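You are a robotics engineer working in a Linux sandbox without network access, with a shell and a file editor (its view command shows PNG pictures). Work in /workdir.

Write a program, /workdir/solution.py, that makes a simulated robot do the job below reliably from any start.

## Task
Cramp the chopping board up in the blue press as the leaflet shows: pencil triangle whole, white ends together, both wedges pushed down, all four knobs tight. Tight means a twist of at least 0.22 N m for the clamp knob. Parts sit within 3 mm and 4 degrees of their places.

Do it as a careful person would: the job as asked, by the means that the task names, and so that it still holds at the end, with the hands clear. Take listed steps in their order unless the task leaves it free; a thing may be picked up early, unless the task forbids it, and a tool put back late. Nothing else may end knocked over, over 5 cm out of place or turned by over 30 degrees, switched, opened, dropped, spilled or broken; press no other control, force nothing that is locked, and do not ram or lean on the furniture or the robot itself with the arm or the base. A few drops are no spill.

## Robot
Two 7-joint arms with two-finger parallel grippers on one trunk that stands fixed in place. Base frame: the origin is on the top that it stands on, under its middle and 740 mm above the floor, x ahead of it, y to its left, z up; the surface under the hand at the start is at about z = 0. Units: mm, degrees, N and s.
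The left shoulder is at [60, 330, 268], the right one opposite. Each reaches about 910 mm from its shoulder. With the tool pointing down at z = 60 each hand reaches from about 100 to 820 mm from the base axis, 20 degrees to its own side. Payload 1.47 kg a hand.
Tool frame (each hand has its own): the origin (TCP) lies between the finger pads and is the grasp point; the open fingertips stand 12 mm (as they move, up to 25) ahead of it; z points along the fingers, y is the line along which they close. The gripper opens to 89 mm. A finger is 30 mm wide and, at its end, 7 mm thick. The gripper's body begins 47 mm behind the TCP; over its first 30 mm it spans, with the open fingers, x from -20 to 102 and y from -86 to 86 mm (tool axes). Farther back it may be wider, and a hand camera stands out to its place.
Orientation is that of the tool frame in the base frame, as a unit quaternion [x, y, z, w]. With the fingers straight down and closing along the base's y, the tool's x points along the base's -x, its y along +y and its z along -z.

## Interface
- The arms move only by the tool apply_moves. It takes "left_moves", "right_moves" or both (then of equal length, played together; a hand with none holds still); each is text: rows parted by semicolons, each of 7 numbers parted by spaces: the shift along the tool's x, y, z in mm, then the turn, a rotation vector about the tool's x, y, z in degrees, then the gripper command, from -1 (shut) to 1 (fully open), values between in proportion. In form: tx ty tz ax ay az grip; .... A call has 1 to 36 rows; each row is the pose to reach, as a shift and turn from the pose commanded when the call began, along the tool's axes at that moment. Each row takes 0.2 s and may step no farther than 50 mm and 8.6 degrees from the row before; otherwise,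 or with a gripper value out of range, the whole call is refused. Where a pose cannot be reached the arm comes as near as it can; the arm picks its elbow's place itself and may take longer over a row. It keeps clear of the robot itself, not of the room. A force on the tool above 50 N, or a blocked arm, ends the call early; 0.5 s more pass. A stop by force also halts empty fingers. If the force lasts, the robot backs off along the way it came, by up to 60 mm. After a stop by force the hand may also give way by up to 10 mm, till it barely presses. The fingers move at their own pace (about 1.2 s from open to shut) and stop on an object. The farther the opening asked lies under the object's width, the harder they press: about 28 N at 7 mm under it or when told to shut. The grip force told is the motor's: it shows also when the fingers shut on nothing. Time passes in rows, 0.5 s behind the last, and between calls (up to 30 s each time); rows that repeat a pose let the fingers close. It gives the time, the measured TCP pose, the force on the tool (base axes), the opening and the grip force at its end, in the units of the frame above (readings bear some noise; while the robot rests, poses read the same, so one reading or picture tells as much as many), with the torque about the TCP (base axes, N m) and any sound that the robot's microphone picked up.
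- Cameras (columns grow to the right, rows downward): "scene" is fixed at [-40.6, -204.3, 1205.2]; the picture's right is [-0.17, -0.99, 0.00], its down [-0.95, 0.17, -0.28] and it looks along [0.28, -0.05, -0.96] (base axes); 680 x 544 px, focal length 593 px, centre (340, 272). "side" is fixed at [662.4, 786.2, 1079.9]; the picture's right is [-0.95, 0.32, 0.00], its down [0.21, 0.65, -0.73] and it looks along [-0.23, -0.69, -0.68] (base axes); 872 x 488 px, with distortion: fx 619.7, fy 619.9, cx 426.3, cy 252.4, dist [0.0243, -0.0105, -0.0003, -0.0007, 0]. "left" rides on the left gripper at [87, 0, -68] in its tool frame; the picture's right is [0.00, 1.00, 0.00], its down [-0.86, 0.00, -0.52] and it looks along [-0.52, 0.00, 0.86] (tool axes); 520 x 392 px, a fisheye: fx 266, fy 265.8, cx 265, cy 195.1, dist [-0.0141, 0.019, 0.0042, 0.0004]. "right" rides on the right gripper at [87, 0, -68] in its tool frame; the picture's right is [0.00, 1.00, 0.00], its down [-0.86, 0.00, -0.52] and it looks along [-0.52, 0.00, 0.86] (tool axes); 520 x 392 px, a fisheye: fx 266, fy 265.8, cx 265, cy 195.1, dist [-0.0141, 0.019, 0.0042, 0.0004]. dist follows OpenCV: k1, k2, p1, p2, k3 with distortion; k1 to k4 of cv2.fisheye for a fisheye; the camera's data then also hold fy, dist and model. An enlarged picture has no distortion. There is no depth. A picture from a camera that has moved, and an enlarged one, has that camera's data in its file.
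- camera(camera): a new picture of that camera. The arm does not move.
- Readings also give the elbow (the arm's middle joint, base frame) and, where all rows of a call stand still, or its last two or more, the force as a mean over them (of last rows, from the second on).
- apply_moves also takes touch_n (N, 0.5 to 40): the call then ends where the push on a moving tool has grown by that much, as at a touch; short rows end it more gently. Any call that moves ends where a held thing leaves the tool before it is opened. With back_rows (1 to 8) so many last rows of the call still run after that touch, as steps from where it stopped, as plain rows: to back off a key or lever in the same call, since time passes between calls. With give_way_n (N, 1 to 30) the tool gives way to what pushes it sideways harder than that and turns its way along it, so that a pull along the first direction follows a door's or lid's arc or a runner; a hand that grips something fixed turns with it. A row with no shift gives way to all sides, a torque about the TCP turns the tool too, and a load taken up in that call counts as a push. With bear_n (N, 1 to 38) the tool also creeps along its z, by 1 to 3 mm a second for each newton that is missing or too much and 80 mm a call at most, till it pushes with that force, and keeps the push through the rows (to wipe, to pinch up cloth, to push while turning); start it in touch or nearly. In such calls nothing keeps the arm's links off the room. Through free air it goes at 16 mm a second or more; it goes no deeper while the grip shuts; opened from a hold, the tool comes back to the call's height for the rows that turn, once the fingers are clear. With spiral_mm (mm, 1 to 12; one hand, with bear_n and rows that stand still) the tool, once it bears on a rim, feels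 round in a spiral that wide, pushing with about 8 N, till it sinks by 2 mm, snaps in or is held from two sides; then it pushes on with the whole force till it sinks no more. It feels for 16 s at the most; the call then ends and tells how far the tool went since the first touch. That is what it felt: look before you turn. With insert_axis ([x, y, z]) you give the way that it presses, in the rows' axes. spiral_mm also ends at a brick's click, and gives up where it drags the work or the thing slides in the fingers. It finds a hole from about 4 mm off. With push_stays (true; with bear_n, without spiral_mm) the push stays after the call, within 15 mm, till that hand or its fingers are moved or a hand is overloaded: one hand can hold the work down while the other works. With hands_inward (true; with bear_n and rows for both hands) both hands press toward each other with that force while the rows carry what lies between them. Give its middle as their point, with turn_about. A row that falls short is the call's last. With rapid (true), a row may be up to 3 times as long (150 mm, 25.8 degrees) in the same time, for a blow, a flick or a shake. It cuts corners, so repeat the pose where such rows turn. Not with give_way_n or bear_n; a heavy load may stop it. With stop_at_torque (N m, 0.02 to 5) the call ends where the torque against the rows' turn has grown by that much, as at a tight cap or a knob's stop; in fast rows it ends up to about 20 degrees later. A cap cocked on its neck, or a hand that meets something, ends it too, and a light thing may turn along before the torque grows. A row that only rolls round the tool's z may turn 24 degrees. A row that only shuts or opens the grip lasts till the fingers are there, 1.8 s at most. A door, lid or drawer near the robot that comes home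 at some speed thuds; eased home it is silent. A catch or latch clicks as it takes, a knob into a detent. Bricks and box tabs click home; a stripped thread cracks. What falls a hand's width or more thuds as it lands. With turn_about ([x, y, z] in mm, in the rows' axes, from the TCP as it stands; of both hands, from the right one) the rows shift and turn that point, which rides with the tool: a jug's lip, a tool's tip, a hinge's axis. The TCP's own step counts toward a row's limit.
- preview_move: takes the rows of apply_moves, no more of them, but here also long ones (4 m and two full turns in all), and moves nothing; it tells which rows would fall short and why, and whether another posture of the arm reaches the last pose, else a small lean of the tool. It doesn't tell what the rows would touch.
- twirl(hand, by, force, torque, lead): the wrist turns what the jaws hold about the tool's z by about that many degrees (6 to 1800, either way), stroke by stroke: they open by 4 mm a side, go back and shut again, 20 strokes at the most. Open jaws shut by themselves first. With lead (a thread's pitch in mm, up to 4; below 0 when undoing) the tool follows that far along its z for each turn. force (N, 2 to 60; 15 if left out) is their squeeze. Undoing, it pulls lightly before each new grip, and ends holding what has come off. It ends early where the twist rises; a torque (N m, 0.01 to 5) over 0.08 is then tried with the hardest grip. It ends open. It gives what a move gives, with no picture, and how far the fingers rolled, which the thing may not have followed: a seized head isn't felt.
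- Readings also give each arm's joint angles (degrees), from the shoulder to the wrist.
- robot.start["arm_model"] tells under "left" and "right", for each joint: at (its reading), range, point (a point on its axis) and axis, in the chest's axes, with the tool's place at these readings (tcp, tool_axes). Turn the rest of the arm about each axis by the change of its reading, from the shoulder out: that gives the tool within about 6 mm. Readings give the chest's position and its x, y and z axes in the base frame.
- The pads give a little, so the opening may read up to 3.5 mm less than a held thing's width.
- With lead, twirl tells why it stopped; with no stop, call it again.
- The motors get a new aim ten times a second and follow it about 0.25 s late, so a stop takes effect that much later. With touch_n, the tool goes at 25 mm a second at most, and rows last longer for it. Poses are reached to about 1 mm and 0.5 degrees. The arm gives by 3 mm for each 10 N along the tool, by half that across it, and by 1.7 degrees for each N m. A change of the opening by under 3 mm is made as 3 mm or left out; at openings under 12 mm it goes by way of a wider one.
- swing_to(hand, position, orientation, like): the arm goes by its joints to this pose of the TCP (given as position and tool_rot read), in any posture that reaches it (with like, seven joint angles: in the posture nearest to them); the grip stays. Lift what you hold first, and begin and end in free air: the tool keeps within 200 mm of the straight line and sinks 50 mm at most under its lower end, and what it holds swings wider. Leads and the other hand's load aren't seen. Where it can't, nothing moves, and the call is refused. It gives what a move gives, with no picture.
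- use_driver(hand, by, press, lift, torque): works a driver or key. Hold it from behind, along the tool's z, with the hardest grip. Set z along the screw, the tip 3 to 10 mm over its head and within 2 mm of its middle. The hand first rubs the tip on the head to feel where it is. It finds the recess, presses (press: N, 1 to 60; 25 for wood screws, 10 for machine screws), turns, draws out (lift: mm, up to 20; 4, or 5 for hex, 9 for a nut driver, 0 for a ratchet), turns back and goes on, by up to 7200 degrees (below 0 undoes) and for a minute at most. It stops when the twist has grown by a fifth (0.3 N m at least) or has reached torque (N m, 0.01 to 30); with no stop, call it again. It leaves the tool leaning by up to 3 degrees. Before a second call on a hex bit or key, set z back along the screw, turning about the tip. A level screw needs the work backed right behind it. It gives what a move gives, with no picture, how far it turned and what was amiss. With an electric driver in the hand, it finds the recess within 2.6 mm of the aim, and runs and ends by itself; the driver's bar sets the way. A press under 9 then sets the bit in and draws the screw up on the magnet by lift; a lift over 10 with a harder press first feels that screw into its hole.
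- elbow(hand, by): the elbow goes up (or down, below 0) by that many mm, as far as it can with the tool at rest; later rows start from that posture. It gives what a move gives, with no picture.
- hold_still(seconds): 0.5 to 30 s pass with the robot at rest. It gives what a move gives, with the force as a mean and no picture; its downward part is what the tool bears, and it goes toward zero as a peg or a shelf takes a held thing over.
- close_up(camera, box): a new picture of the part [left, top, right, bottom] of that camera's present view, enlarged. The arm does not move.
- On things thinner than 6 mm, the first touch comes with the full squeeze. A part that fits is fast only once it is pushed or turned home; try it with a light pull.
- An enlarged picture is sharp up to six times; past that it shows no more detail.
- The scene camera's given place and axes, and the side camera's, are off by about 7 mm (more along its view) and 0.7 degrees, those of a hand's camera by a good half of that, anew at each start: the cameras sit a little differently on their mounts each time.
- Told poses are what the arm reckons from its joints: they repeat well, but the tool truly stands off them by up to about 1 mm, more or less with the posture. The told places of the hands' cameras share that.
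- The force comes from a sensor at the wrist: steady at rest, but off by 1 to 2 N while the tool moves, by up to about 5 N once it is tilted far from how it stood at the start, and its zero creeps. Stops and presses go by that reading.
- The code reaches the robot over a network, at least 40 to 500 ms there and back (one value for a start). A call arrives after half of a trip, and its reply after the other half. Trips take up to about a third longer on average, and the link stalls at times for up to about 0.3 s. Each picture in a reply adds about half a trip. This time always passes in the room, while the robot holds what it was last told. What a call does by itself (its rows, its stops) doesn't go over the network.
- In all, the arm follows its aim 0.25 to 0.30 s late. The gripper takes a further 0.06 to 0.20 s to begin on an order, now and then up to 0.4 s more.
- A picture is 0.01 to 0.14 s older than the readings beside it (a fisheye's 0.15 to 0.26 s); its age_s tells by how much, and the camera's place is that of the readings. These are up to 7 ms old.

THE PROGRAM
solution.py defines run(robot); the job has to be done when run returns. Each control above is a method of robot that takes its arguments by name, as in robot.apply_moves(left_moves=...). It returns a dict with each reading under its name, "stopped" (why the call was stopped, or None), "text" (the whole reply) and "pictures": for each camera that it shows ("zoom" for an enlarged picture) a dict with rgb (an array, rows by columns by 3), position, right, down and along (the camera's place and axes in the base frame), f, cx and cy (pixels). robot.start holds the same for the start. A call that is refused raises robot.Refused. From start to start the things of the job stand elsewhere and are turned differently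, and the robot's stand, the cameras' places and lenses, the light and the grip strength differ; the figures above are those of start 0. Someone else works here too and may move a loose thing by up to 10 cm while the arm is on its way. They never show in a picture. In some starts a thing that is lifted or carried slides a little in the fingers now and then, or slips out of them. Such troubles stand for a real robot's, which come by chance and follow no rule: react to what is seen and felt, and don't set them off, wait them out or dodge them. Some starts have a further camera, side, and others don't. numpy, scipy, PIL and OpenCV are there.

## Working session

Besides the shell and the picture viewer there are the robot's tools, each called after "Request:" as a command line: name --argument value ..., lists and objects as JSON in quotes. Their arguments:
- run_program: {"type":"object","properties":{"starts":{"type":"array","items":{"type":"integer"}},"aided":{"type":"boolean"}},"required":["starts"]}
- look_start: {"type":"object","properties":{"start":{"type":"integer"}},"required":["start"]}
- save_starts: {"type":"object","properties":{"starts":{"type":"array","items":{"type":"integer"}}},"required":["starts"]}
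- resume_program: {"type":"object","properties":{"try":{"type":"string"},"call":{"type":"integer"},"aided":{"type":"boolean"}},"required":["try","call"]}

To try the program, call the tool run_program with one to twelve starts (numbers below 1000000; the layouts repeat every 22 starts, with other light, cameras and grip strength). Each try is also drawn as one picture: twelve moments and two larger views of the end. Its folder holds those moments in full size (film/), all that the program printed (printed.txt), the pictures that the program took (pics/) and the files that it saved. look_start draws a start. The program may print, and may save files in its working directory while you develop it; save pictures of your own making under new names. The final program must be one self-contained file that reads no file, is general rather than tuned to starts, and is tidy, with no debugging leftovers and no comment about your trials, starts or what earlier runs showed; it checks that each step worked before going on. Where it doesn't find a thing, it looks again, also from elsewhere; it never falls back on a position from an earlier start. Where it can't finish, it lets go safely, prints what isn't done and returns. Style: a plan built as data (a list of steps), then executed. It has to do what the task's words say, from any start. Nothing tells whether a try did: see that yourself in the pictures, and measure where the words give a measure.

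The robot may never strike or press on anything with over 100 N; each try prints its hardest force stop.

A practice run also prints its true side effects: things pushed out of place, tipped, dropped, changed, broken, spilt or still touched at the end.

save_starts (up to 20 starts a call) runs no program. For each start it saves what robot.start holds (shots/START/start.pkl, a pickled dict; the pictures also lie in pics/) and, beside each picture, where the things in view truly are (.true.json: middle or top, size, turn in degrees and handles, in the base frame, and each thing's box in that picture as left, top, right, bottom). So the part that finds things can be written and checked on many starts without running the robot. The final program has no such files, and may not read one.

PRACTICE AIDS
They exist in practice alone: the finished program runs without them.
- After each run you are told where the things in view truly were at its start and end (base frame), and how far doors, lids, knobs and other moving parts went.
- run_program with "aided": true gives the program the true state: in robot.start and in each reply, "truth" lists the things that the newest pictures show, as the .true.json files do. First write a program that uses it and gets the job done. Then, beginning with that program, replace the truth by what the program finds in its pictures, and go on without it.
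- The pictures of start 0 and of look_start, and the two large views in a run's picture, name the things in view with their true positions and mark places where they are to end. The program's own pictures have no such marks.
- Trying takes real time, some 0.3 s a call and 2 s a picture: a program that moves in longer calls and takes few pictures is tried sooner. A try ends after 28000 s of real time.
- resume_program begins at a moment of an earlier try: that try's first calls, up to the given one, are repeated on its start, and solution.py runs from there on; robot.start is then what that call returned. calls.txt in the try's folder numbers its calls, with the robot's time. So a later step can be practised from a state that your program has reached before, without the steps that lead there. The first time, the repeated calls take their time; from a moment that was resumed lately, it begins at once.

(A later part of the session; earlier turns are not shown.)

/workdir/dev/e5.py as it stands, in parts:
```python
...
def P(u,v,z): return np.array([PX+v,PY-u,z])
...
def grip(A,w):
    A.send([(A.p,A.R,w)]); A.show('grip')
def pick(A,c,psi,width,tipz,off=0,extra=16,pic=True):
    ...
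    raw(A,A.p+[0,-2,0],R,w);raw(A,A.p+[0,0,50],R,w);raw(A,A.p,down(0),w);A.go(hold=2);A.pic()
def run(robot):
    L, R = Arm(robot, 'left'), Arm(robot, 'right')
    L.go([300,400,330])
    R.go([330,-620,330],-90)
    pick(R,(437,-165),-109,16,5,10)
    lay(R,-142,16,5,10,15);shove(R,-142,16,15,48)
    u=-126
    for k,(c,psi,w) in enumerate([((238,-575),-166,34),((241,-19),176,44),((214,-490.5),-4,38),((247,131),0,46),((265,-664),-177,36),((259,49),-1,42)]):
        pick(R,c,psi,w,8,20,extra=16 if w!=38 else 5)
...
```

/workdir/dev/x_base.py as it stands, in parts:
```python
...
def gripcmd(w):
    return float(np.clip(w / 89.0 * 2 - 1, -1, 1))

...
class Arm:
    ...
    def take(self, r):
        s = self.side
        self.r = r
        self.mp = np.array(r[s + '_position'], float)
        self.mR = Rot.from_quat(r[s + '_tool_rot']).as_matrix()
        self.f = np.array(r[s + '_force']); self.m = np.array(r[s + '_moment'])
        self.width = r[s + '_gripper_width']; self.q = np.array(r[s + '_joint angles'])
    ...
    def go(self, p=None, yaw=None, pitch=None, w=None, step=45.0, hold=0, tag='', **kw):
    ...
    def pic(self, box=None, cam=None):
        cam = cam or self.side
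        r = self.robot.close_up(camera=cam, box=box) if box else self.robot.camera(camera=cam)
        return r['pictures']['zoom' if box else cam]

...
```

View /workdir/v/m.png

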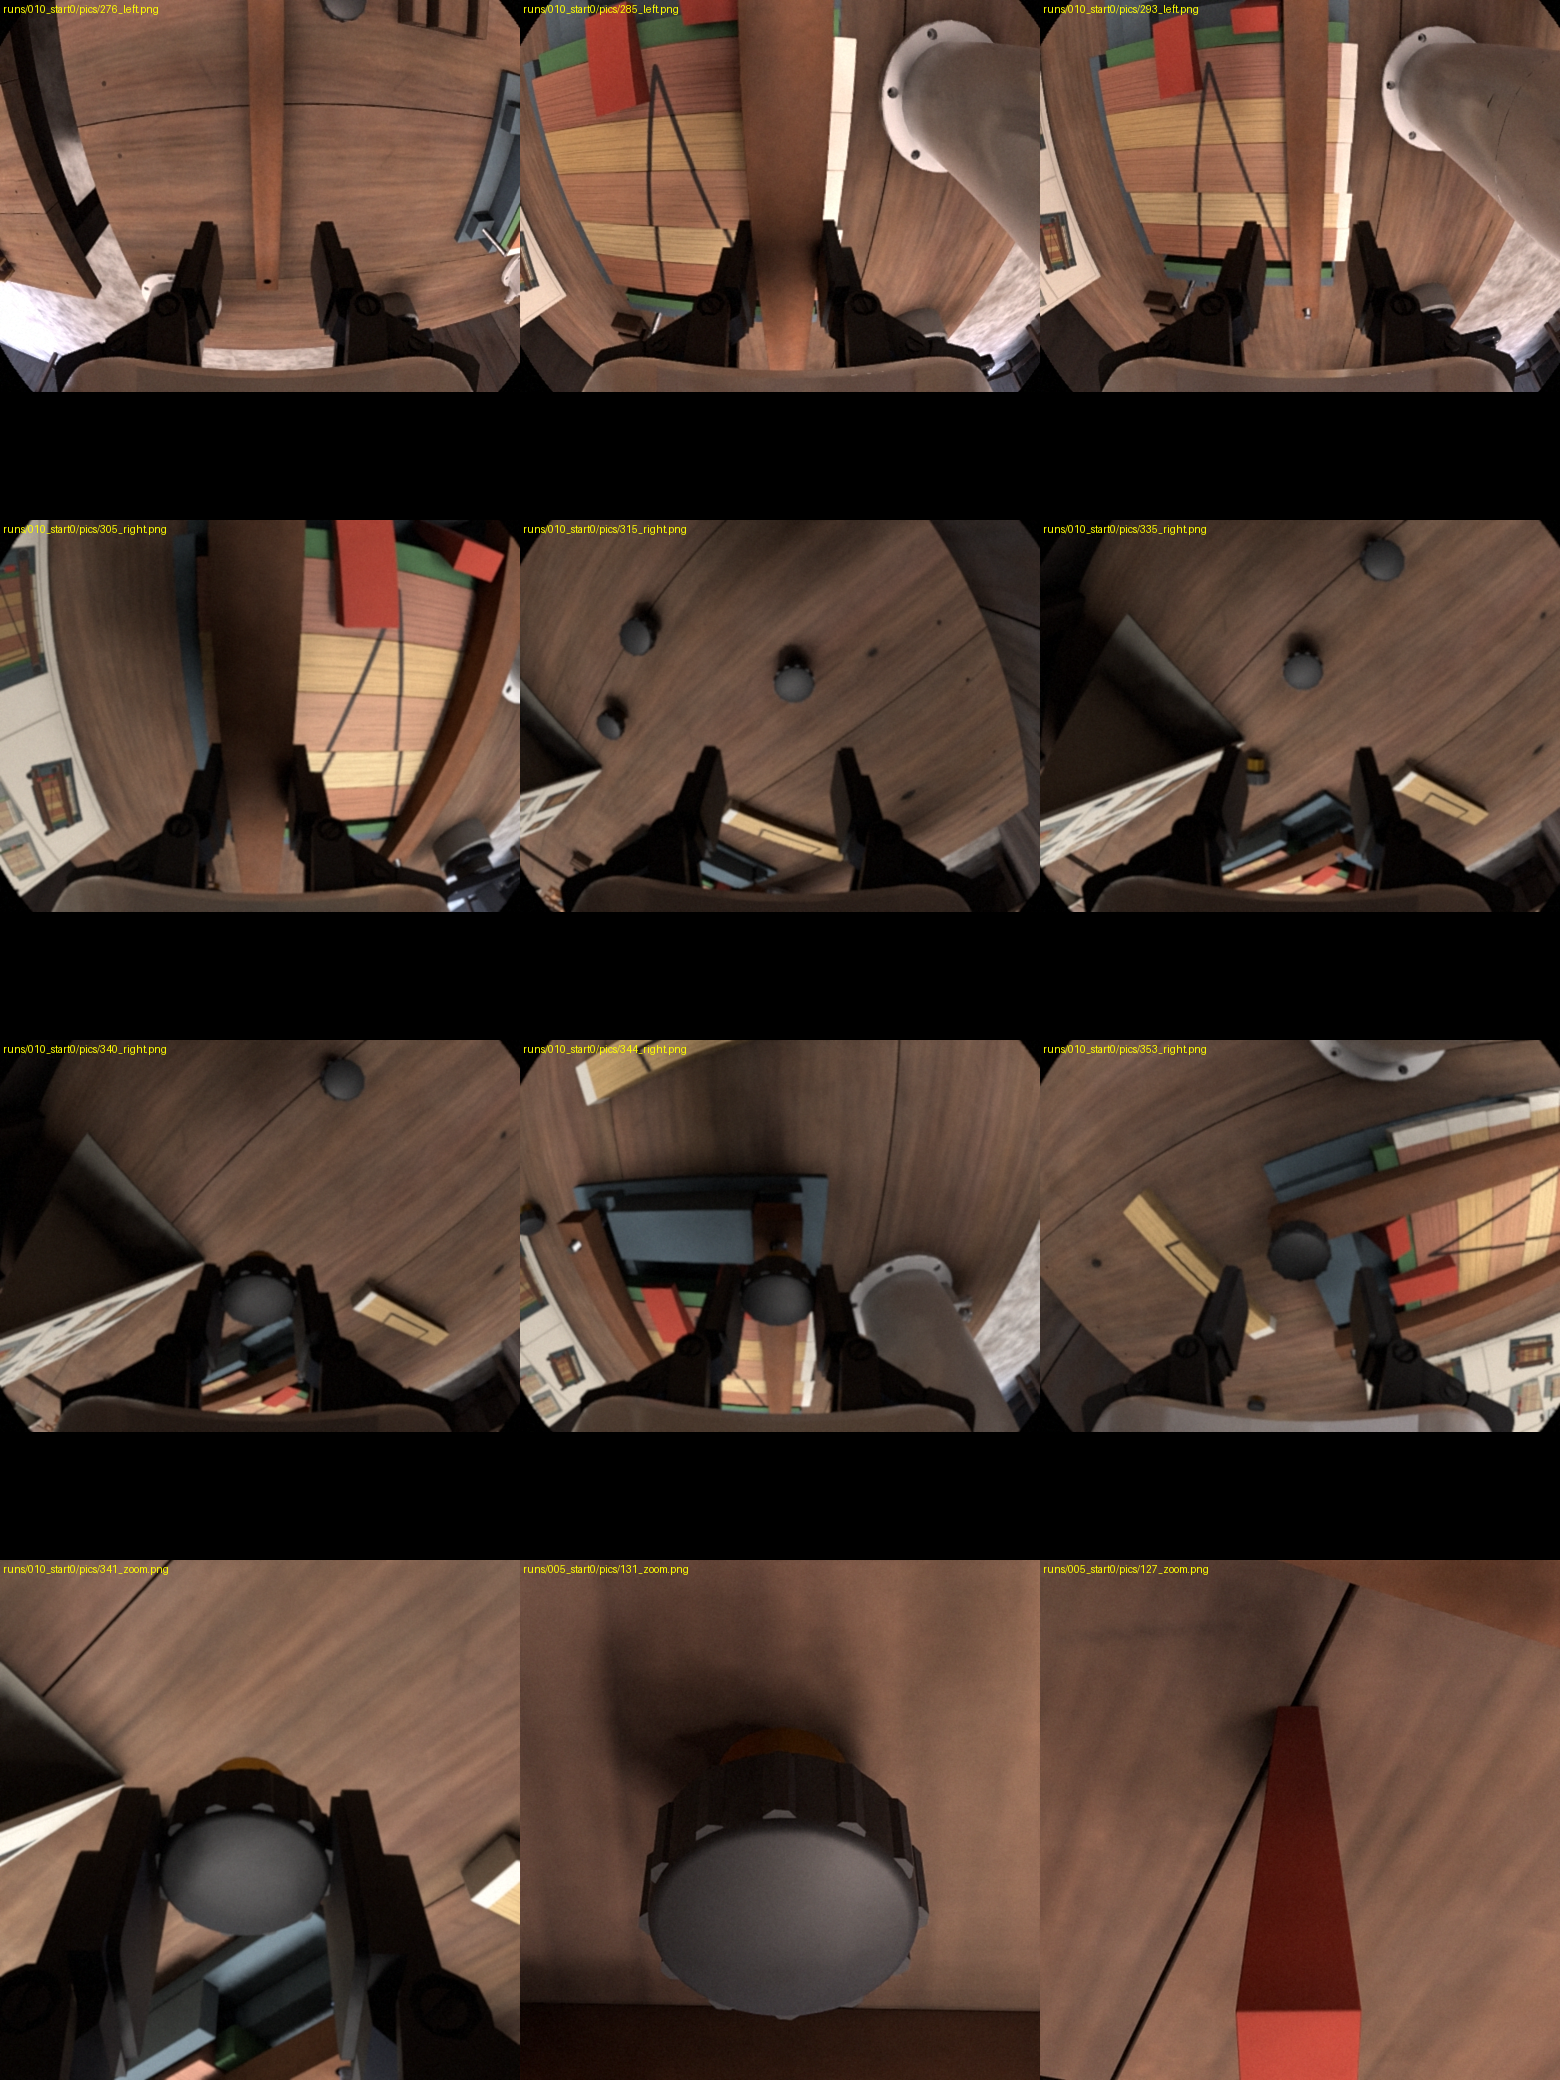

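```bash
cd /workdir && python3 - <<'EOF'
s=open('/workdir/dev/e5.py').read()
s=s[:s.index('def run(')]+'''
def sync(A):
    A.p=A.mp.copy();A.R=A.mR.copy()
def roll(A,deg,step,w,**kw):
    n=int(np.ceil(abs(deg)/step))
    r=A.robot.apply_moves(right_moves='; '.join(f'0 0 0 0 0 {deg*k/n:.2f} {gripcmd(w):.3f}' for k in range(1,n+1)),**kw)
    A.take(r);sync(A)
    print('roll',deg,'t',r['time'],'yaw',round(np.degrees(np.arctan2(A.mR[1,0],A.mR[0,0])),1),A.mp,A.f,A.m,A.width,r['stopped'],[l for l in r['text'].split('\\n') if not l.startswith(('left_', 'right_', 'chest', 'time','right joints','stopped'))])
    return r
def run(robot):
    R = Arm(robot, 'right');R.w=45
    R.go([189.8,-441.6,150],-40,hold=2);sync(R)
    for d in (170,-170):
        print(robot.preview_move(right_moves='; '.join(f'0 0 35 0 0 {d*k/17:.1f} 0' for k in range(0,18)))['text'])
    R.go([189.8,-441.6,150],50,hold=2);sync(R)
    R.go([189.8,-441.6,114],50,hold=2);sync(R)
    for k in range(14):
        grip(R,0)
        for j in range(3):
            r=roll(R,60,20,0,stop_at_torque=.08)
            if r['stopped']: break
        if r['stopped']:
            for j in range(14):
                roll(R,3,1.5,0)
                if abs(R.m[2])>.36: break
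            break
        grip(R,45);roll(R,-180,24,45)
    grip(R,45);sync(R);R.go(R.p+[0,0,50],np.degrees(np.arctan2(R.R[1,0],R.R[0,0]))) if 0 else None
    print('\\n'*3000)
'''
open('/workdir/dev/e7.py','w').write(s)
EOF
cat dev/x_base.py dev/e7.py > solution.py; tail -1 runs/010_start0/calls.txt | cut -c1-150
```

```text
308 538.9 s camera
```

Request:
resume_program --try "010_start0" --call 308

```text
start 0: the program ran to its end; ended at 596 s after 90 calls; force stops 1, the hardest at 103 N; side effects: none; picture: runs/011_start0/film.png
truly, at the start (base frame, mm): marked stave middle [238.0, -575.0, 10.0], turned 104.0 degrees; marked stave middle [241.0, -19.0, 10.0], turned 86.0 degrees; marked stave middle [214.0, -490.0, 10.0], turned -94.0 degrees; marked stave middle [247.0, 131.0, 10.0], turned -90.0 degrees; marked stave middle [265.0, -664.0, 10.0], turned 93.0 degrees; marked stave middle [259.0, 49.0, 10.0], turned -91.0 degrees; green packing strip middle [437.0, -165.0, 9.0], turned -19.0 degrees; clamping bar middle [297.0, 191.0, 11.0], turned -2.0 degrees; red wedge middle [589.0, 13.0, 30.0], turned 21.0 degrees; green packing strip middle [441.0, -428.0, 9.0], turned 19.0 degrees; clamping bar middle [485.0, -821.0, 11.0], turned -174.0 degrees; red wedge middle [327.0, 264.0, 30.0], turned -160.0 degrees; clamp knob middle [425.0, -747.0, 15.0], turned 9.0 degrees; clamp knob middle [531.0, -565.0, 15.0], turned 93.0 degrees; clamp knob middle [556.0, -679.0, 15.0], turned -150.0 degrees; clamp knob middle [426.0, 126.0, 15.0], turned -119.0 degrees
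truly, at the end (base frame, mm): marked stave middle [252.0, -593.0, 10.0], turned 103.0 degrees; marked stave middle [261.0, -181.0, 40.0], turned -91.0 degrees; marked stave middle [261.0, -222.0, 40.0], turned -91.0 degrees; marked stave middle [266.0, -264.0, 40.0], turned -90.0 degrees; marked stave middle [265.0, -305.0, 40.0], turned -91.0 degrees; marked stave middle [264.0, -344.0, 40.0], turned -91.0 degrees; green packing strip middle [264.0, -136.0, 39.0], turned 90.0 degrees; clamping bar middle [191.0, -271.0, 61.0], turned -90.0 degrees; red wedge middle [287.0, -362.0, 57.0], turned -84.0 degrees; green packing strip middle [263.0, -373.0, 39.0], turned 89.0 degrees; clamping bar middle [340.0, -271.0, 61.0], turned 90.0 degrees; red wedge middle [224.0, -391.0, 41.0], turned 89.0 degrees; clamp knob middle [427.0, -745.0, 15.0], turned 10.0 degrees; clamp knob middle [531.0, -565.0, 15.0], turned 93.0 degrees; clamp knob middle [556.0, -679.0, 15.0], turned -150.0 degrees; clamp knob middle [426.0, 126.0, 15.0], turned -119.0 degrees
```

```bash
cd /workdir && grep -v '^$' runs/011_start0/printed.txt | cut -c1-260 | head -30; grep -n -i 'stop\|force' runs/011_start0/calls.txt | head; sed -n '268,312p' runs/011_start0/calls.txt | tr '\n' ';'
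```

```text
 t=464.4 right p=[ 189.6 -440.8  150.3] err=[-0.2  0.8  0.3] rot=[-0.15 -0.07  0.23] f=[0.  0.  0.3] m=[-0.01  0.   -0.01] w=44.5 gf=0.0 q=[-14.9 -74.8 -25.7 174.8 -25.4  79.5  22.6] stop=None pics=[]
right hand would fall short: row 18 (row 18: the arm would meet the robot's body; short by 0.0 mm and 9.0 degrees; another posture of the arm reaches the last pose)
right hand would fall short: row 18 (row 18: the arm would meet the robot's body; short by 0.0 mm and 10.0 degrees; another posture of the arm reaches the last pose)
 t=467.9 right p=[ 189.5 -442.5  150. ] err=[-0.3 -0.9  0. ] rot=[ 0.26 -0.01 -0.31] f=[-0.2  0.1  0.1] m=[-0.02 -0.04 -0.01] w=44.5 gf=0.1 q=[  5.3 -86.7 -42.  172.1 -41.7  92.6 -49.7] stop=None pics=[]
 t=469.1 right p=[ 189.9 -441.7  113.8] err=[ 0.1 -0.1 -0.2] rot=[-0.2   0.16  0.05] f=[-0.2  0.   0.1] m=[-0.01 -0.03 -0.01] w=44.5 gf=0.1 q=[  1.2 -85.8 -48.9 177.2 -49.   87.8 -51.1] stop=None pics=[]
grip t=470.5 right p=[ 189.9 -441.7  113.7] err=[ 0.   0.  -0.1] rot=[0.  0.  0.1] f=[-0.4 -0.3  0.1] m=[ 0.03 -0.06 -0.01] w=0.0 gf=21.6 q=[  1.2 -85.8 -48.9 177.2 -49.   87.8 -51.1] stop=None pics=[]
roll 60 t 471.7 yaw -10.0 [ 189.9 -441.8  113.9] [-0.3 -0.1  0.3] [ 0.   -0.05 -0.01] 0.0 None ['stops so far: 1, the hardest at 103 N']
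roll 60 t 472.9 yaw -70.3 [ 189.9 -441.3  114. ] [-0.2  0.1  0.1] [-0.02 -0.04 -0.01] 0.0 None ['stops so far: 1, the hardest at 103 N']
roll 60 t 474.5 yaw -130.1 [ 189.7 -441.2  113.9] [-0.2  0.2  0.2] [-0.03 -0.04  0.  ] 0.0 None ['stops so far: 1, the hardest at 103 N']
grip t=475.9 right p=[ 189.9 -441.3  114.1] err=[ 0.2 -0.1  0.2] rot=[0. 0. 0.] f=[-0.4  0.3  0. ] m=[-0.04 -0.06 -0.01] w=44.8 gf=0.0 q=[-30.2 -67.8 -14.1 180.9 -14.4  67.1 100.2] stop=None pics=[]
roll -180 t 478.1 yaw 50.4 [ 190.3 -441.6  114.1] [-0.3 -0.1  0.3] [ 0.01 -0.05 -0.01] 44.8 None ['stops so far: 1, the hardest at 103 N']
grip t=479.5 right p=[ 190.5 -441.6  114. ] err=[ 0.2  0.  -0.1] rot=[ 0.01  0.51 -0.36] f=[-0.2  0.1  0.5] m=[-0.02 -0.04 -0.01] w=0.0 gf=21.9 q=[  1.9 -85.7 -49.4 176.9 -49.3  88.  -50.6] stop=None pics=[]
roll 60 t 480.7 yaw -10.3 [ 190.3 -441.7  114.2] [-0.1  0.1  0.3] [-0.02 -0.02 -0.01] 0.0 None ['stops so far: 1, the hardest at 103 N']
roll 60 t 481.9 yaw -70.3 [ 190.1 -441.3  114. ] [ 0.1 -0.1  0.1] [ 0.01  0.   -0.01] 0.0 None ['stops so far: 1, the hardest at 103 N']
roll 60 t 483.1 yaw -130.1 [ 190.1 -441.2  113.9] [-0.3 -0.3  0.4] [ 0.04 -0.05 -0.02] 0.0 None ['stops so far: 1, the hardest at 103 N']
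grip t=484.7 right p=[ 190.3 -441.4  114.3] err=[ 0.2 -0.2  0.4] rot=[-0.06 -0.15  0.  ] f=[-0.1 -0.1  0.5] m=[ 0.01 -0.02 -0.01] w=44.8 gf=0.0 q=[-30.  -67.5 -14.  180.7 -14.5  66.9 100.5] stop=None pics=[]
roll -180 t 486.9 yaw 50.4 [ 190.6 -441.   113.7] [-0.3  0.   0.4] [ 0.   -0.05 -0.01] 44.8 None ['stops so far: 1, the hardest at 103 N']
grip t=488.6 right p=[ 190.6 -441.   113.7] err=[0. 0. 0.] rot=[-0.51  0.27 -0.25] f=[-0.1  0.   0.2] m=[ 0.   -0.01 -0.01] w=0.0 gf=21.9 q=[  2.2 -85.6 -49.2 177.  -49.3  88.  -50.3] stop=None pics=[]
roll 60 t 489.8 yaw -9.9 [ 189.7 -441.9  113.5] [-0.2  0.2  0.6] [-0.04 -0.03 -0.01] 0.0 None ['stops so far: 1, the hardest at 103 N']
roll 60 t 490.9 yaw -70.0 [ 189.6 -441.4  113.8] [-0.2  0.   0.4] [-0.01 -0.04 -0.01] 0.0 None ['stops so far: 1, the hardest at 103 N']
roll 60 t 492.1 yaw -129.9 [ 189.6 -441.4  113.9] [-0.2  0.1  0.4] [-0.02 -0.03  0.  ] 0.0 None ['stops so far: 1, the hardest at 103 N']
grip t=493.8 right p=[ 189.6 -441.4  113.9] err=[0. 0. 0.] rot=[0.  0.  0.1] f=[-0.3  0.   0.1] m=[ 0.   -0.05 -0.01] w=44.8 gf=0.1 q=[-29.9 -67.8 -14.2 180.8 -14.6  67.2 100.2] stop=None pics=[]
roll -180 t 496.0 yaw 50.3 [ 190.6 -441.4  113.9] [0.  0.  0.4] [ 0.    0.   -0.01] 44.8 None ['stops so far: 1, the hardest at 103 N']
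grip t=497.4 right p=[ 190.7 -441.4  114. ] err=[0.1 0.  0.1] rot=[-0.05  0.1  -0.15] f=[-0.2  0.   0.1] m=[-0.01 -0.03 -0.01] w=0.0 gf=20.3 q=[  2.2 -85.8 -49.6 176.8 -49.4  88.2 -50.4] stop=None pics=[]
roll 60 t 498.6 yaw -10.1 [ 190.4 -441.4  114.1] [-0.1 -0.2  0.3] [ 0.02 -0.03 -0.02] 0.0 None ['stops so far: 1, the hardest at 103 N']
roll 60 t 499.8 yaw -70.2 [ 190.7 -441.2  114.2] [-0.3  0.1  0.3] [ 0.   -0.06 -0.01] 0.0 None ['stops so far: 1, the hardest at 103 N']
roll 60 t 501.0 yaw -130.2 [ 190.4 -441.   114.1] [-0.2 -0.2  0.6] [ 0.03 -0.04 -0.01] 0.0 None ['stops so far: 1, the hardest at 103 N']
grip t=502.6 right p=[ 190.4 -441.   114.2] err=[0.  0.  0.1] rot=[ 0.  -0.   0.1] f=[-0.3 -0.3  0.4] m=[ 0.03 -0.05 -0.01] w=45.1 gf=0.1 q=[-29.6 -67.6 -14.4 180.7 -14.8  67.1 100.8] stop=None pics=[]
roll -180 t 504.8 yaw 50.2 [ 190.4 -441.   114.2] [-0.4 -0.5  0.6] [ 0.06 -0.05  0.  ] 45.1 None ['stops so far: 1, the hardest at 103 N']
grip t=506.4 right p=[ 190.4 -441.   114.2] err=[0. 0. 0.] rot=[-0.26  0.01 -0.  ] f=[-0.2 -0.1  0.5] m=[ 0.02 -0.03 -0.01] w=0.0 gf=18.8 q=[  1.8 -86.8 -49.3 177.2 -49.5  88.6 -50.6] stop=None pics=[]
268 394.6 s apply_moves;269 394.7 s camera;270 395.9 s apply_moves;271 397.6 s apply_moves;272 397.7 s camera;273 401.2 s apply_moves;274 401.3 s camera;275 402.5 s apply_moves;276 404.1 s apply_moves;277 405.7 s apply_moves;278 406.7 s apply_moves;279 406.7 s camera;280 406.9 s close_up;281 409.3 s apply_moves;282 410.7 s apply_moves;283 410.7 s camera;284 411.8 s apply_moves;285 422.3 s apply_moves;286 422.3 s camera;287 424.5 s twirl;288 424.6 s camera;289 426.0 s apply_moves;290 426.1 s camera;291 428.7 s apply_moves;292 428.8 s camera;293 430.0 s apply_moves;294 431.1 s apply_moves;295 432.9 s apply_moves;296 433.9 s apply_moves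;297 434.0 s camera;298 434.1 s close_up;299 436.6 s apply_moves;300 437.6 s apply_moves;301 437.6 s camera;302 438.6 s apply_moves;303 455.9 s apply_moves;304 456.0 s camera;305 458.1 s twirl;306 458.2 s camera;307 459.6 s apply_moves;308 459.7 s camera;309 464.4 s apply_moves;310 464.4 s preview_move;311 464.5 s preview_move;312 467.9 s apply_moves;
```

```bash
cd /workdir
python3 - <<'EOF'
s=open('/workdir/dev/e5.py').read()
s=s[:s.index('def run(')]+'''
_send=Arm.send
def send(self,poses,**kw):
    r=_send(self,poses,**kw);self.p=self.mp.copy();self.R=self.mR.copy();return r
Arm.send=send
def roll(A,deg,step,w,**kw):
    n=int(np.ceil(abs(deg)/step))
    r=A.robot.apply_moves(right_moves='; '.join(f'0 0 0 0 0 {deg*k/n:.2f} {gripcmd(w):.3f}' for k in range(1,n+1)),**kw)
    A.take(r);A.p=A.mp.copy();A.R=A.mR.copy();A.w=w
    y=np.degrees(np.arctan2(A.mR[1,0],A.mR[0,0]));A.yaw=y+360*round((A.yaw-deg-y)/360)
    print('roll',deg,'t',r['time'],'yaw',round(A.yaw,1),A.mp,A.f,A.m,A.width,r['stopped'],[l for l in r['text'].split('\\n') if not l.startswith(('left_', 'right_', 'chest', 'time','right joints','stopped'))])
    return r
def run(robot):
    L, R = Arm(robot, 'left'), Arm(robot, 'right')
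    R.go([300,-620,300],-60)
    pick(R,(485,-821),6,28,8,pic=False)
    R.go(P(0,75,170),-90);R.go(P(0,75,123),hold=3)
    R.go(P(0,75,75),touch_n=3,step=4)
    grip(R,40);R.go(R.p+[0,0,100],hold=2)
    for c,(u,v),dx in zip([(425,-747),(531,-565)],[(172,75),(-172,75)],(0,2.5)):
        pick(R,c,-45,35,17,pic=False)
        R.go(P(u,v+dx,170),90);R.go(P(u,v+dx,82+17+24.7+6),hold=3)
        R.go(P(u,v+dx,82+17+24.7-10),touch_n=3,step=3);R.pic([165,130,365,330])
        if dx: R.go(hold=2,bear_n=8,spiral_mm=4);R.pic([165,130,365,330])
        R.go(hold=3,bear_n=4)
        for k in range(14):
            for j in range(3):
                r=roll(R,72,8 if k==0 else 24,0,stop_at_torque=.08,**(dict(bear_n=4) if k==0 else {}))
                if r['stopped']: break
            if r['stopped']:
                for j in range(20):
                    roll(R,3,1.5,0)
                    if abs(R.m[2])>.36: break
                break
            grip(R,45);roll(R,-216,24,45);R.go(R.p-[0,0,.75],hold=0);grip(R,0)
        grip(R,45);R.go(R.p+[0,0,60],hold=2);R.pic()
    print('\\n'*3000)
'''
open('/workdir/dev/e7.py','w').write(s)
EOF
cat dev/x_base.py dev/e7.py > solution.py
```

```text
(no output)
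```

Request:
resume_program --try "009_start0" --call 235

```text
start 0: the program ran to its end; ended at 691 s after 235 calls; force stops 0; side effects: none; picture: runs/012_start0/film.png
truly, at the start (base frame, mm): marked stave middle [238.0, -575.0, 10.0], turned 104.0 degrees; marked stave middle [241.0, -19.0, 10.0], turned 86.0 degrees; marked stave middle [214.0, -490.0, 10.0], turned -94.0 degrees; marked stave middle [247.0, 131.0, 10.0], turned -90.0 degrees; marked stave middle [265.0, -664.0, 10.0], turned 93.0 degrees; marked stave middle [259.0, 49.0, 10.0], turned -91.0 degrees; green packing strip middle [437.0, -165.0, 9.0], turned -19.0 degrees; clamping bar middle [297.0, 191.0, 11.0], turned -2.0 degrees; red wedge middle [589.0, 13.0, 30.0], turned 21.0 degrees; green packing strip middle [441.0, -428.0, 9.0], turned 19.0 degrees; clamping bar middle [485.0, -821.0, 11.0], turned -174.0 degrees; red wedge middle [327.0, 264.0, 30.0], turned -160.0 degrees; clamp knob middle [425.0, -747.0, 15.0], turned 9.0 degrees; clamp knob middle [531.0, -565.0, 15.0], turned 93.0 degrees; clamp knob middle [556.0, -679.0, 15.0], turned -150.0 degrees; clamp knob middle [426.0, 126.0, 15.0], turned -119.0 degrees
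truly, at the end (base frame, mm): marked stave middle [239.0, -578.0, 10.0], turned 103.0 degrees; marked stave middle [261.0, -180.0, 40.0], turned -91.0 degrees; marked stave middle [261.0, -221.0, 40.0], turned -91.0 degrees; marked stave middle [266.0, -264.0, 40.0], turned -91.0 degrees; marked stave middle [265.0, -305.0, 40.0], turned -91.0 degrees; marked stave middle [264.0, -344.0, 40.0], turned -91.0 degrees; green packing strip middle [264.0, -136.0, 39.0], turned 90.0 degrees; clamping bar middle [297.0, 191.0, 11.0], turned -2.0 degrees; red wedge middle [287.0, -362.0, 56.0], turned -84.0 degrees; green packing strip middle [263.0, -373.0, 39.0], turned 89.0 degrees; clamping bar middle [341.0, -271.0, 65.0], turned 90.0 degrees; red wedge middle [224.0, -391.0, 41.0], turned 89.0 degrees; clamp knob middle [340.0, -442.0, 84.0], turned 0.0 degrees; clamp knob middle [343.0, -99.0, 99.0], turned 112.0 degrees; clamp knob middle [556.0, -679.0, 15.0], turned -150.0 degrees; clamp knob middle [426.0, 126.0, 15.0], turned -119.0 degrees
```

```bash
cd /workdir && grep -v '^$' runs/012_start0/printed.txt | sed -e 's/pics=.*//' -e "s/\[\"[a-z]* joints allow[^\"]*\",\?//" | grep -v '^ *\]$' | sed -e 's/q=\[[^]]*\]//' -e 's/ rot=[^f]*f=/ f=/' -e 's/(right hand): //' | cut -c1-175 | grep -v '^grip\|^roll -216' | tail -n +7 | head -130
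```

```text
 t=340.2 right p=[ 339.7 -269.5  122.6] err=[0. 0. 0.] f=[-0.1  0.1 -1.2] m=[-0.01 -0.02 -0.01] w=28.2 gf=28.3  stop=None 
 t=343.2 right p=[ 339.3 -270.7   82.7] err=[0. 0. 0.] f=[-0.1  0.  -1.3] m=[-0.01 -0.02 -0.01] w=28.2 gf=28.2  stop=stopped in row 12 the force on the tool changed by as much
     "stopped in row 12 the force on the tool changed by as much as was asked; the commanded pose now lies on the row's line, as far along as the tool got"]
 t=345.8 right p=[ 340.  -271.1  182.4] err=[0. 0. 0.] f=[-0.1  0.   0.5] m=[ 0.   -0.02 -0.01] w=40.3 gf=0.1  stop=None 
 t=349.2 right p=[ 425.9 -746.3  170.1] err=[0. 0. 0.] f=[-0.1  0.1  0. ] m=[-0.02 -0.02 -0.01] w=51.2 gf=0.1  stop=None 
 t=350.5 right p=[ 425.5 -747.3   66.5] err=[0. 0. 0.] f=[-0.3  0.4  0.2] m=[-0.07 -0.06  0.  ] w=51.2 gf=0.2  stop=None 
 t=352.1 right p=[ 424.7 -746.8   41.6] err=[0. 0. 0.] f=[0.2 0.2 0.4] m=[-0.03  0.01 -0.01] w=51.2 gf=0.1  stop=None 
 t=355.1 right p=[ 424.8 -746.4  170.5] err=[0. 0. 0.] f=[-0.4  0.  -0.2] m=[-0.01 -0.08 -0.01] w=34.6 gf=27.6  stop=None 
 t=359.1 right p=[ 338.9 -443.2  169.5] err=[0. 0. 0.] f=[-0.3 -0.2  0. ] m=[ 0.03 -0.05 -0.01] w=34.6 gf=28.2  stop=None 
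 t=360.5 right p=[ 339.5 -443.   129.8] err=[0. 0. 0.] f=[-0.2  0.3  0. ] m=[-0.04 -0.04 -0.01] w=34.6 gf=28.0  stop=None 
 t=361.7 right p=[ 340.2 -442.4  126.6] err=[0. 0. 0.] f=[-0.3  0.3  0.5] m=[-0.03  0.06  0.01] w=34.6 gf=28.1  stop=stopped in row 3 the force on the tool changed by as much 
     "stopped in row 3 the force on the tool changed by as much as was asked; the commanded pose now lies on the row's line, as far along as the tool got"]
 t=363.2 right p=[ 340.1 -442.6  126.6] err=[0. 0. 0.] f=[0.5 2.8 2.8] m=[ 0.06  0.26 -0.04] w=34.6 gf=28.3  stop=None 
roll 72 t 367.2 yaw 17.9 [ 339.3 -442.2  126.4] [-3.9  3.   4.1] [-0.03 -0.03  0.03] 34.6 None []
roll 72 t 369.7 yaw -54.2 [ 339.4 -441.6  126. ] [-1.8  5.9  5. ] [0.08 0.22 0.03] 34.6 None []
roll 72 t 372.1 yaw -126.3 [ 339.9 -441.7  125.7] [-0.2  5.5  3.2] [ 0.27 -0.04  0.01] 34.6 None []
 t=377.0 right p=[ 340.1 -443.5  124.2] err=[0. 0. 0.] f=[-0.1  0.2 -0.1] m=[-0.04 -0.02 -0.01] w=45.1 gf=0.0  stop=None 
roll 72 t 380.0 yaw 17.8 [ 338.7 -442.6  123.8] [-6.3  2.6  3.5] [0.1  0.09 0.02] 34.9 None []
roll 72 t 381.2 yaw -54.4 [ 339.2 -440.8  123.5] [-4.7  5.1  1. ] [ 0.27 -0.26  0.02] 34.9 None []
roll 72 t 382.4 yaw -126.4 [ 341.  -440.8  123.3] [2.1 7.2 0. ] [ 0.19 -0.27  0.02] 34.9 None []
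 t=387.2 right p=[ 340.3 -443.2  124. ] err=[0. 0. 0.] f=[-0.4  0.1  0.3] m=[-0.02 -0.06 -0.01] w=44.5 gf=0.1  stop=None 
roll 72 t 389.8 yaw 17.8 [ 338.8 -442.6  123.6] [-3.   3.3  1.9] [ 0.04 -0.08  0.02] 34.9 None []
roll 72 t 391.0 yaw -54.5 [ 339.3 -441.2  123.6] [-2.3  4.9  1.2] [ 0.28 -0.14  0.03] 34.9 None []
roll 72 t 392.6 yaw -126.1 [ 340.7 -440.9  122.9] [1.  7.6 1.1] [ 0.16 -0.28  0.01] 34.9 None []
 t=397.4 right p=[ 340.2 -443.2  122.4] err=[0. 0. 0.] f=[-0.3  0.3  0.3] m=[-0.04 -0.06 -0.01] w=44.5 gf=0.1  stop=None 
roll 72 t 400.5 yaw 17.7 [ 338.9 -442.4  122.4] [-3.   2.7  2.3] [0.23 0.09 0.02] 34.9 None []
roll 72 t 401.7 yaw -54.1 [ 339.2 -441.2  122.1] [-0.7  4.6  0.4] [ 0.2  -0.15  0.02] 34.9 None []
roll 72 t 402.9 yaw -126.4 [ 340.7 -441.   121.9] [3.8 7.4 0.1] [ 0.1  -0.31 -0.02] 34.9 None []
 t=407.7 right p=[ 340.2 -443.6  121.5] err=[0. 0. 0.] f=[-0.1 -0.5  0.4] m=[ 0.08 -0.02 -0.01] w=44.5 gf=0.1  stop=None 
roll 72 t 410.7 yaw 17.7 [ 338.4 -442.3  120.9] [-4.7  2.5  0.7] [0.02 0.12 0.03] 34.9 None []
roll 72 t 411.9 yaw -54.3 [ 339.  -440.8  120.9] [-3.   4.9  0.5] [ 0.13  0.12 -0.02] 34.9 None []
roll 72 t 413.1 yaw -126.5 [ 340.5 -440.8  120.5] [3.3 7.2 0.2] [ 0.24 -0.15  0.01] 34.9 None []
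 t=417.9 right p=[ 340.2 -443.7  120.6] err=[0. 0. 0.] f=[-0.2 -0.1  0.3] m=[ 0.02 -0.05  0.  ] w=44.5 gf=0.0  stop=None 
roll 72 t 420.6 yaw 17.7 [ 338.3 -442.5  120.6] [-6.2 -0.1  0.2] [0.09 0.   0.02] 34.6 None []
roll 72 t 421.8 yaw -54.3 [ 339.  -440.6  120.1] [-3.3  6.   1.7] [ 0.14 -0.14  0.02] 34.6 None []
roll 72 t 423.4 yaw -126.4 [ 341.1 -440.6  119.8] [3.  7.6 0.3] [ 0.14 -0.22  0.03] 34.6 None []
 t=428.2 right p=[ 340.2 -443.3  120.8] err=[0. 0. 0.] f=[-0.4 -0.1  0.1] m=[ 0.01 -0.07 -0.01] w=45.1 gf=0.0  stop=None 
roll 72 t 431.2 yaw 17.4 [ 338.6 -442.4  120.4] [-5.3  2.3  3. ] [0.25 0.16 0.01] 34.9 None []
roll 72 t 432.4 yaw -54.5 [ 339.2 -441.2  120.2] [-5.   5.4  4.2] [ 0.22 -0.16  0.02] 34.9 None []
roll 72 t 434.0 yaw -126.3 [ 340.6 -441.   120.2] [2.1 8.  1.2] [ 0.21 -0.06  0.02] 34.9 None []
 t=438.8 right p=[ 339.9 -443.3  119.3] err=[0. 0. 0.] f=[-0.5 -0.1 -0.2] m=[ 0.01 -0.08 -0.01] w=44.5 gf=0.1  stop=None 
roll 72 t 441.6 yaw 17.5 [ 338.7 -442.6  119.2] [-3.1  2.3  1.7] [-0.03 -0.04  0.01] 34.9 None []
roll 72 t 442.9 yaw -54.3 [ 339.3 -441.   118.9] [-0.2  5.7  2.2] [-0.08  0.23  0.02] 34.9 None []
roll 72 t 444.5 yaw -126.5 [ 340.8 -441.1  118.6] [2.1 7.7 0. ] [ 0.07 -0.33  0.02] 34.9 None []
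 t=449.1 right p=[ 340.3 -443.7  118.3] err=[0. 0. 0.] f=[-0.4  0.2  0.1] m=[-0.04 -0.06 -0.01] w=45.1 gf=0.0  stop=None 
roll 72 t 452.1 yaw 17.8 [ 338.4 -442.6  118.1] [-6.3  2.4  2.7] [0.01 0.09 0.03] 34.6 None []
roll 72 t 453.8 yaw -54.3 [ 339.2 -441.   117.8] [-2.4  5.8  0.3] [ 0.12 -0.06  0.03] 34.6 None []
roll 72 t 454.9 yaw -126.4 [ 340.8 -440.8  117.9] [2.3 7.  0.3] [ 0.07 -0.36  0.02] 34.6 None []
 t=459.6 right p=[ 340.4 -444.1  117.3] err=[0. 0. 0.] f=[-0.5 -0.2  0.1] m=[ 0.03 -0.07 -0.01] w=45.1 gf=0.0  stop=None 
roll 72 t 462.9 yaw 17.5 [ 338.  -442.7  117.1] [-4.4  2.5  0.4] [0.05 0.12 0.03] 34.9 None []
roll 72 t 464.1 yaw -54.3 [ 338.8 -440.5  117.2] [-3.5  7.4  1.6] [ 0.39 -0.31 -0.03] 34.9 None []
roll 72 t 465.4 yaw -126.0 [ 340.9 -440.7  116.4] [3.4 6.1 0.1] [ 0.21 -0.15  0.02] 34.9 None []
 t=470.2 right p=[ 340.2 -443.1  117.7] err=[0. 0. 0.] f=[-0.4 -0.1  0.1] m=[ 0.01 -0.08 -0.01] w=44.8 gf=0.0  stop=None 
roll 72 t 472.9 yaw 17.4 [ 338.5 -442.5  116.8] [-6.2  1.6  3. ] [0.11 0.13 0.  ] 34.6 None []
roll 72 t 474.3 yaw -54.1 [ 339.1 -440.7  116.7] [-4.3  4.8  2.9] [ 0.42 -0.25 -0.03] 34.6 None []
roll 72 t 475.5 yaw -126.4 [ 340.9 -440.9  116.4] [2.  6.7 0.1] [ 0.1  -0.33  0.02] 34.6 None []
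 t=480.1 right p=[ 340.4 -443.8  116.7] err=[0. 0. 0.] f=[-0.3 -0.1  0.2] m=[ 0.02 -0.06 -0.01] w=45.1 gf=0.0  stop=None 
roll 72 t 483.1 yaw 17.7 [ 338.6 -442.5  116. ] [-5.4  1.5  3.4] [0.31 0.12 0.03] 34.9 None []
roll 72 t 484.4 yaw -54.4 [ 339.2 -441.   115.7] [-4.   6.3  3.3] [ 0.15 -0.01  0.03] 34.9 None []
roll 72 t 486.1 yaw -126.4 [ 340.9 -440.8  115.3] [2.5 7.1 0.3] [ 0.09 -0.3   0.03] 34.9 None []
 t=490.9 right p=[ 340.  -443.8  115.8] err=[0. 0. 0.] f=[-0.1  0.2  0.4] m=[-0.03 -0.03 -0.01] w=44.5 gf=0.1  stop=None 
roll 72 t 493.9 yaw 17.5 [ 338.3 -442.5  115.6] [-6.1  2.5  3.5] [0.08 0.12 0.04] 34.9 None []
roll 72 t 495.2 yaw -54.3 [ 339.  -440.5  115.4] [-3.8  5.3  2.8] [ 0.38 -0.2  -0.03] 34.9 None []
roll 72 t 496.4 yaw -126.3 [ 341.  -440.7  115.1] [2.1 7.1 1.3] [ 0.24 -0.02  0.03] 34.9 None []
 t=501.2 right p=[ 340.1 -443.8  114.3] err=[0. 0. 0.] f=[-0.3  0.1  0.5] m=[-0.01 -0.05 -0.01] w=45.1 gf=0.0  stop=None 
roll 72 t 504.0 yaw 17.6 [ 338.2 -442.5  114. ] [-4.3  2.9  0.8] [-0.08  0.09  0.04] 34.6 None []
roll 72 t 505.6 yaw -54.3 [ 338.9 -440.9  113.7] [-0.4  7.7  0.6] [0.04 0.17 0.04] 34.6 None []
roll 72 t 507.2 yaw -126.4 [ 341.  -440.8  113.7] [3.7 7.  0.5] [ 0.24 -0.1   0.02] 34.6 None []
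 t=512.2 right p=[ 340.  -443.5  114.3] err=[0. 0. 0.] f=[-0.5  0.   0.5] m=[-0.01 -0.09 -0.01] w=45.1 gf=0.0  stop=None 
 t=516.0 right p=[ 339.8 -443.4  174.1] err=[0. 0. 0.] f=[-0.5 -0.4  0.3] m=[ 0.06 -0.09 -0.01] w=44.8 gf=0.0  stop=None 
 t=520.7 right p=[ 531.2 -565.1  169.6] err=[0. 0. 0.] f=[-0.2 -0.2  0.4] m=[ 0.02 -0.05 -0.01] w=50.9 gf=0.0  stop=None 
 t=522.1 right p=[ 531.2 -564.8   67. ] err=[0. 0. 0.] f=[-0.4 -0.2  0.5] m=[ 0.02 -0.05 -0.01] w=50.9 gf=0.0  stop=None 
 t=523.7 right p=[ 530.8 -566.    41.6] err=[0. 0. 0.] f=[-0.3 -0.4  0.5] m=[ 0.06 -0.06  0.  ] w=50.9 gf=0.1  stop=None 
 t=526.7 right p=[ 530.6 -564.5  170.1] err=[0. 0. 0.] f=[-0.1  0.2  0.1] m=[-0.03 -0.03 -0.01] w=34.9 gf=28.2  stop=None 
 t=530.7 right p=[341.9 -98.8 168.7] err=[0. 0. 0.] f=[-0.4 -0.1  0.4] m=[ 0.02 -0.06 -0.01] w=34.9 gf=27.9  stop=None 
 t=532.1 right p=[ 342.1 -100.2  130.4] err=[0. 0. 0.] f=[-0.2 -0.1  0.4] m=[ 0.02 -0.03 -0.01] w=34.9 gf=27.5  stop=None 
 t=533.4 right p=[342.7 -99.4 126.5] err=[0. 0. 0.] f=[-0.3 -0.8  0.9] m=[ 0.07 -0.06  0.  ] w=34.9 gf=27.7  stop=stopped in row 3 the force on the tool changed by as much as 
     "stopped in row 3 the force on the tool changed by as much as was asked; the commanded pose now lies on the row's line, as far along as the tool got"]
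 t=550.7 right p=[343.4 -97.5 125.7] err=[0. 0. 0.] f=[-1.2 -1.3  7.2] m=[-0.03  0.06 -0.01] w=34.9 gf=28.1  stop=None 
     'the right tool went since the first touch: [0.0, 0.7, -0.4]']
 t=552.2 right p=[343.7 -97.6 125.7] err=[0. 0. 0.] f=[-0.9  0.   5.3] m=[0.05 0.   0.  ] w=34.9 gf=27.3  stop=None 
roll 72 t 554.6 yaw 18.8 [343.1 -98.2 126.1] [-0.3 -1.1  3.7] [-0.02  0.01  0.  ] 34.9 None []
roll 72 t 557.5 yaw -53.2 [342.8 -97.9 126.5] [-0.9 -0.8  4. ] [0.09 0.03 0.  ] 34.9 None []
roll 72 t 559.9 yaw -125.2 [343.4 -98.  126.5] [-1.1  0.4  4.1] [0.09 0.   0.  ] 34.9 None []
 t=564.3 right p=[343.4 -97.7 125.3] err=[0. 0. 0.] f=[-0.4 -0.4  0.3] m=[ 0.06 -0.06 -0.01] w=44.5 gf=0.1  stop=None 
roll 72 t 566.9 yaw 18.8 [343.1 -97.7 125.7] [-0.9 -0.7  3.6] [0.07 0.   0.  ] 34.6 None []
roll 72 t 568.2 yaw -53.3 [343.2 -97.8 126.1] [-0.1 -1.   3.2] [ 0.05  0.01 -0.01] 34.6 None []
roll 72 t 569.4 yaw -125.1 [343.1 -98.2 126. ] [-0.8 -0.3  3.9] [0.07 0.   0.  ] 34.6 None []
 t=573.8 right p=[343.  -97.8 124.1] err=[0. 0. 0.] f=[-0.1 -0.5  0.6] m=[ 0.07 -0.03 -0.01] w=45.1 gf=0.0  stop=None 
roll 72 t 576.4 yaw 18.8 [342.8 -98.5 124.6] [-0.1 -0.6  0.8] [ 0.09  0.   -0.01] 34.9 None []
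roll 72 t 577.6 yaw -53.1 [343.1 -98.4 124.9] [-0.3 -0.3  0.7] [ 0.07 -0.05 -0.01] 34.9 None []
roll 72 t 578.9 yaw -125.2 [342.8 -98.3 124.9] [-0.1 -0.2  1. ] [ 0.06 -0.02 -0.01] 34.9 None []
 t=583.3 right p=[343.2 -98.5 123.7] err=[0. 0. 0.] f=[-0.1 -0.4  0.4] m=[ 0.06 -0.02 -0.01] w=44.5 gf=0.0  stop=None 
roll 72 t 585.9 yaw 18.8 [343.4 -98.4 124. ] [-0.4 -0.9  3.7] [-0.02  0.02  0.  ] 34.6 None []
roll 72 t 587.1 yaw -53.5 [343.5 -97.8 124.4] [-0.9  0.2  3. ] [ 0.11 -0.05 -0.01] 34.6 None []
roll 72 t 588.4 yaw -125.5 [343.4 -98.2 124.3] [-0.6 -0.8  3.9] [ 0.05 -0.04 -0.01] 34.6 None []
 t=592.8 right p=[343.2 -98.3 122.5] err=[0. 0. 0.] f=[-0.6 -0.1  0.3] m=[ 0.01 -0.11 -0.01] w=45.1 gf=0.0  stop=None 
roll 72 t 595.2 yaw 18.8 [342.7 -98.  122.9] [-0.5 -0.1  1.3] [ 0.07 -0.05 -0.01] 34.9 None []
roll 72 t 596.4 yaw -53.1 [343.3 -98.5 123.2] [-0.2  0.2  0.8] [ 0.02 -0.04 -0.01] 34.9 None []
roll 72 t 597.6 yaw -125.1 [343.3 -98.5 123.2] [ 0.  -0.7  0.8] [ 0.1  -0.03 -0.01] 34.9 None []
 t=602.0 right p=[343.  -98.2 121.7] err=[0. 0. 0.] f=[-0.1 -0.1  0.3] m=[ 0.02 -0.02 -0.01] w=44.5 gf=0.0  stop=None 
roll 72 t 604.7 yaw 19.1 [343.4 -97.7 122.2] [-1.2 -0.3  3.5] [ 0.06  0.05 -0.01] 34.6 None []
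roll 72 t 605.9 yaw -53.2 [343.4 -98.2 122.6] [-1.3 -0.3  3.1] [ 0.08 -0.05  0.  ] 34.6 None []
roll 72 t 607.1 yaw -125.3 [343.8 -98.5 122.6] [-0.5  0.3  2.8] [ 0.07 -0.06  0.  ] 34.6 None []
 t=611.5 right p=[343.1 -97.8 121.1] err=[0. 0. 0.] f=[-0.3 -0.1  0.6] m=[ 0.02 -0.06 -0.01] w=45.1 gf=0.1  stop=None 
roll 72 t 614.1 yaw 18.9 [343.2 -98.  121.6] [ 0.1 -0.1  1.2] [ 0.06  0.01 -0.01] 34.9 None []
roll 72 t 615.4 yaw -52.9 [342.9 -98.1 121.6] [-1.   0.1  2.6] [ 0.06 -0.02  0.  ] 34.9 None []
roll 72 t 616.6 yaw -125.2 [343.  -98.1 121.6] [-0.9 -0.3  3.6] [ 0.07 -0.01  0.  ] 34.9 None []
 t=621.0 right p=[343.2 -97.9 120.1] err=[0. 0. 0.] f=[-0.4 -0.3  0.8] m=[ 0.05 -0.06 -0.01] w=45.1 gf=0.0  stop=None 
roll 72 t 623.6 yaw 18.5 [343.4 -98.3 120.6] [ 0.  -0.5  1. ] [ 0.04 -0.02 -0.01] 34.6 None []
roll 72 t 624.8 yaw -53.2 [343.2 -98.6 120.9] [-1.4 -0.3  3.4] [ 0.05 -0.03  0.  ] 34.6 None []
roll 72 t 626.0 yaw -125.0 [343.5 -98.3 120.8] [-0.2  0.2  3.1] [0.15 0.01 0.  ] 34.6 None []
 t=630.2 right p=[343.3 -98.1 119.3] err=[0. 0. 0.] f=[-0.4 -0.2  0.5] m=[ 0.03 -0.07 -0.01] w=45.1 gf=0.0  stop=None 
roll 72 t 632.8 yaw 18.8 [343.5 -98.2 119.7] [ 0.1 -0.5  1.3] [ 0.05 -0.03 -0.01] 34.9 None []
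roll 72 t 634.0 yaw -53.2 [343.  -98.  120.1] [-0.4  0.2  0.9] [ 0.   -0.08 -0.01] 34.9 None []
roll 72 t 635.2 yaw -125.1 [343.3 -97.9 120. ] [-0.3 -0.1  2.9] [ 0.09 -0.02  0.  ] 34.9 None []
 t=639.6 right p=[342.8 -98.1 118.4] err=[0. 0. 0.] f=[ 0.  -0.4  1. ] m=[ 0.06 -0.01  0.  ] w=45.1 gf=0.2  stop=None 
roll 72 t 642.2 yaw 18.8 [343.1 -97.8 119.4] [-0.4 -1.1  4.1] [0.04 0.   0.  ] 34.6 None []
roll 72 t 643.5 yaw -53.6 [343.  -97.9 119.9] [-0.8 -0.9  4.1] [ 0.05 -0.09 -0.01] 34.6 None []
roll 72 t 644.7 yaw -125.2 [343.3 -98.1 119.9] [-0.6  0.5  3.2] [ 0.09 -0.04  0.  ] 34.6 None []
 t=649.1 right p=[342.9 -98.2 117.6] err=[0. 0. 0.] f=[ 0.1 -0.2  0.9] m=[ 0.03  0.   -0.01] w=44.8 gf=0.0  stop=None 
roll 72 t 651.8 yaw 18.9 [342.8 -98.1 118.2] [-0.3 -0.1  0.9] [ 0.06 -0.05 -0.01] 34.9 None []
roll 72 t 653.0 yaw -53.1 [343.1 -97.9 118.5] [-1.  -0.1  1.1] [ 0.05 -0.14  0.  ] 34.9 None []
roll 72 t 654.2 yaw -125.3 [343.4 -98.8 118.3] [-0.2 -0.4  1. ] [ 0.06 -0.06 -0.01] 34.9 None []
 t=658.4 right p=[343.3 -98.2 117.1] err=[0. 0. 0.] f=[-0.2 -0.4  0.7] m=[ 0.06 -0.05 -0.01] w=45.1 gf=0.1  stop=None 
roll 72 t 661.0 yaw 18.9 [343.2 -98.4 117.5] [-0.2 -0.1  1.4] [ 0.03 -0.02 -0.01] 34.6 None []
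roll 72 t 662.2 yaw -53.2 [343.3 -97.6 117.8] [-0.4 -0.5  3.4] [0.01 0.   0.  ] 34.6 None []
roll 72 t 663.4 yaw -125.2 [343.2 -97.9 117.8] [-0.2  0.7  3.2] [ 0.08 -0.07 -0.01] 34.6 None []
 t=667.8 right p=[343.2 -98.5 116.8] err=[0. 0. 0.] f=[ 0.  -0.2  0.9] m=[ 0.03 -0.01  0.  ] w=44.8 gf=0.0  stop=None 
roll 72 t 670.5 yaw 18.8 [343.1 -98.1 117.2] [-0.3 -0.6  4. ] [0.02 0.04 0.  ] 34.9 None []
```

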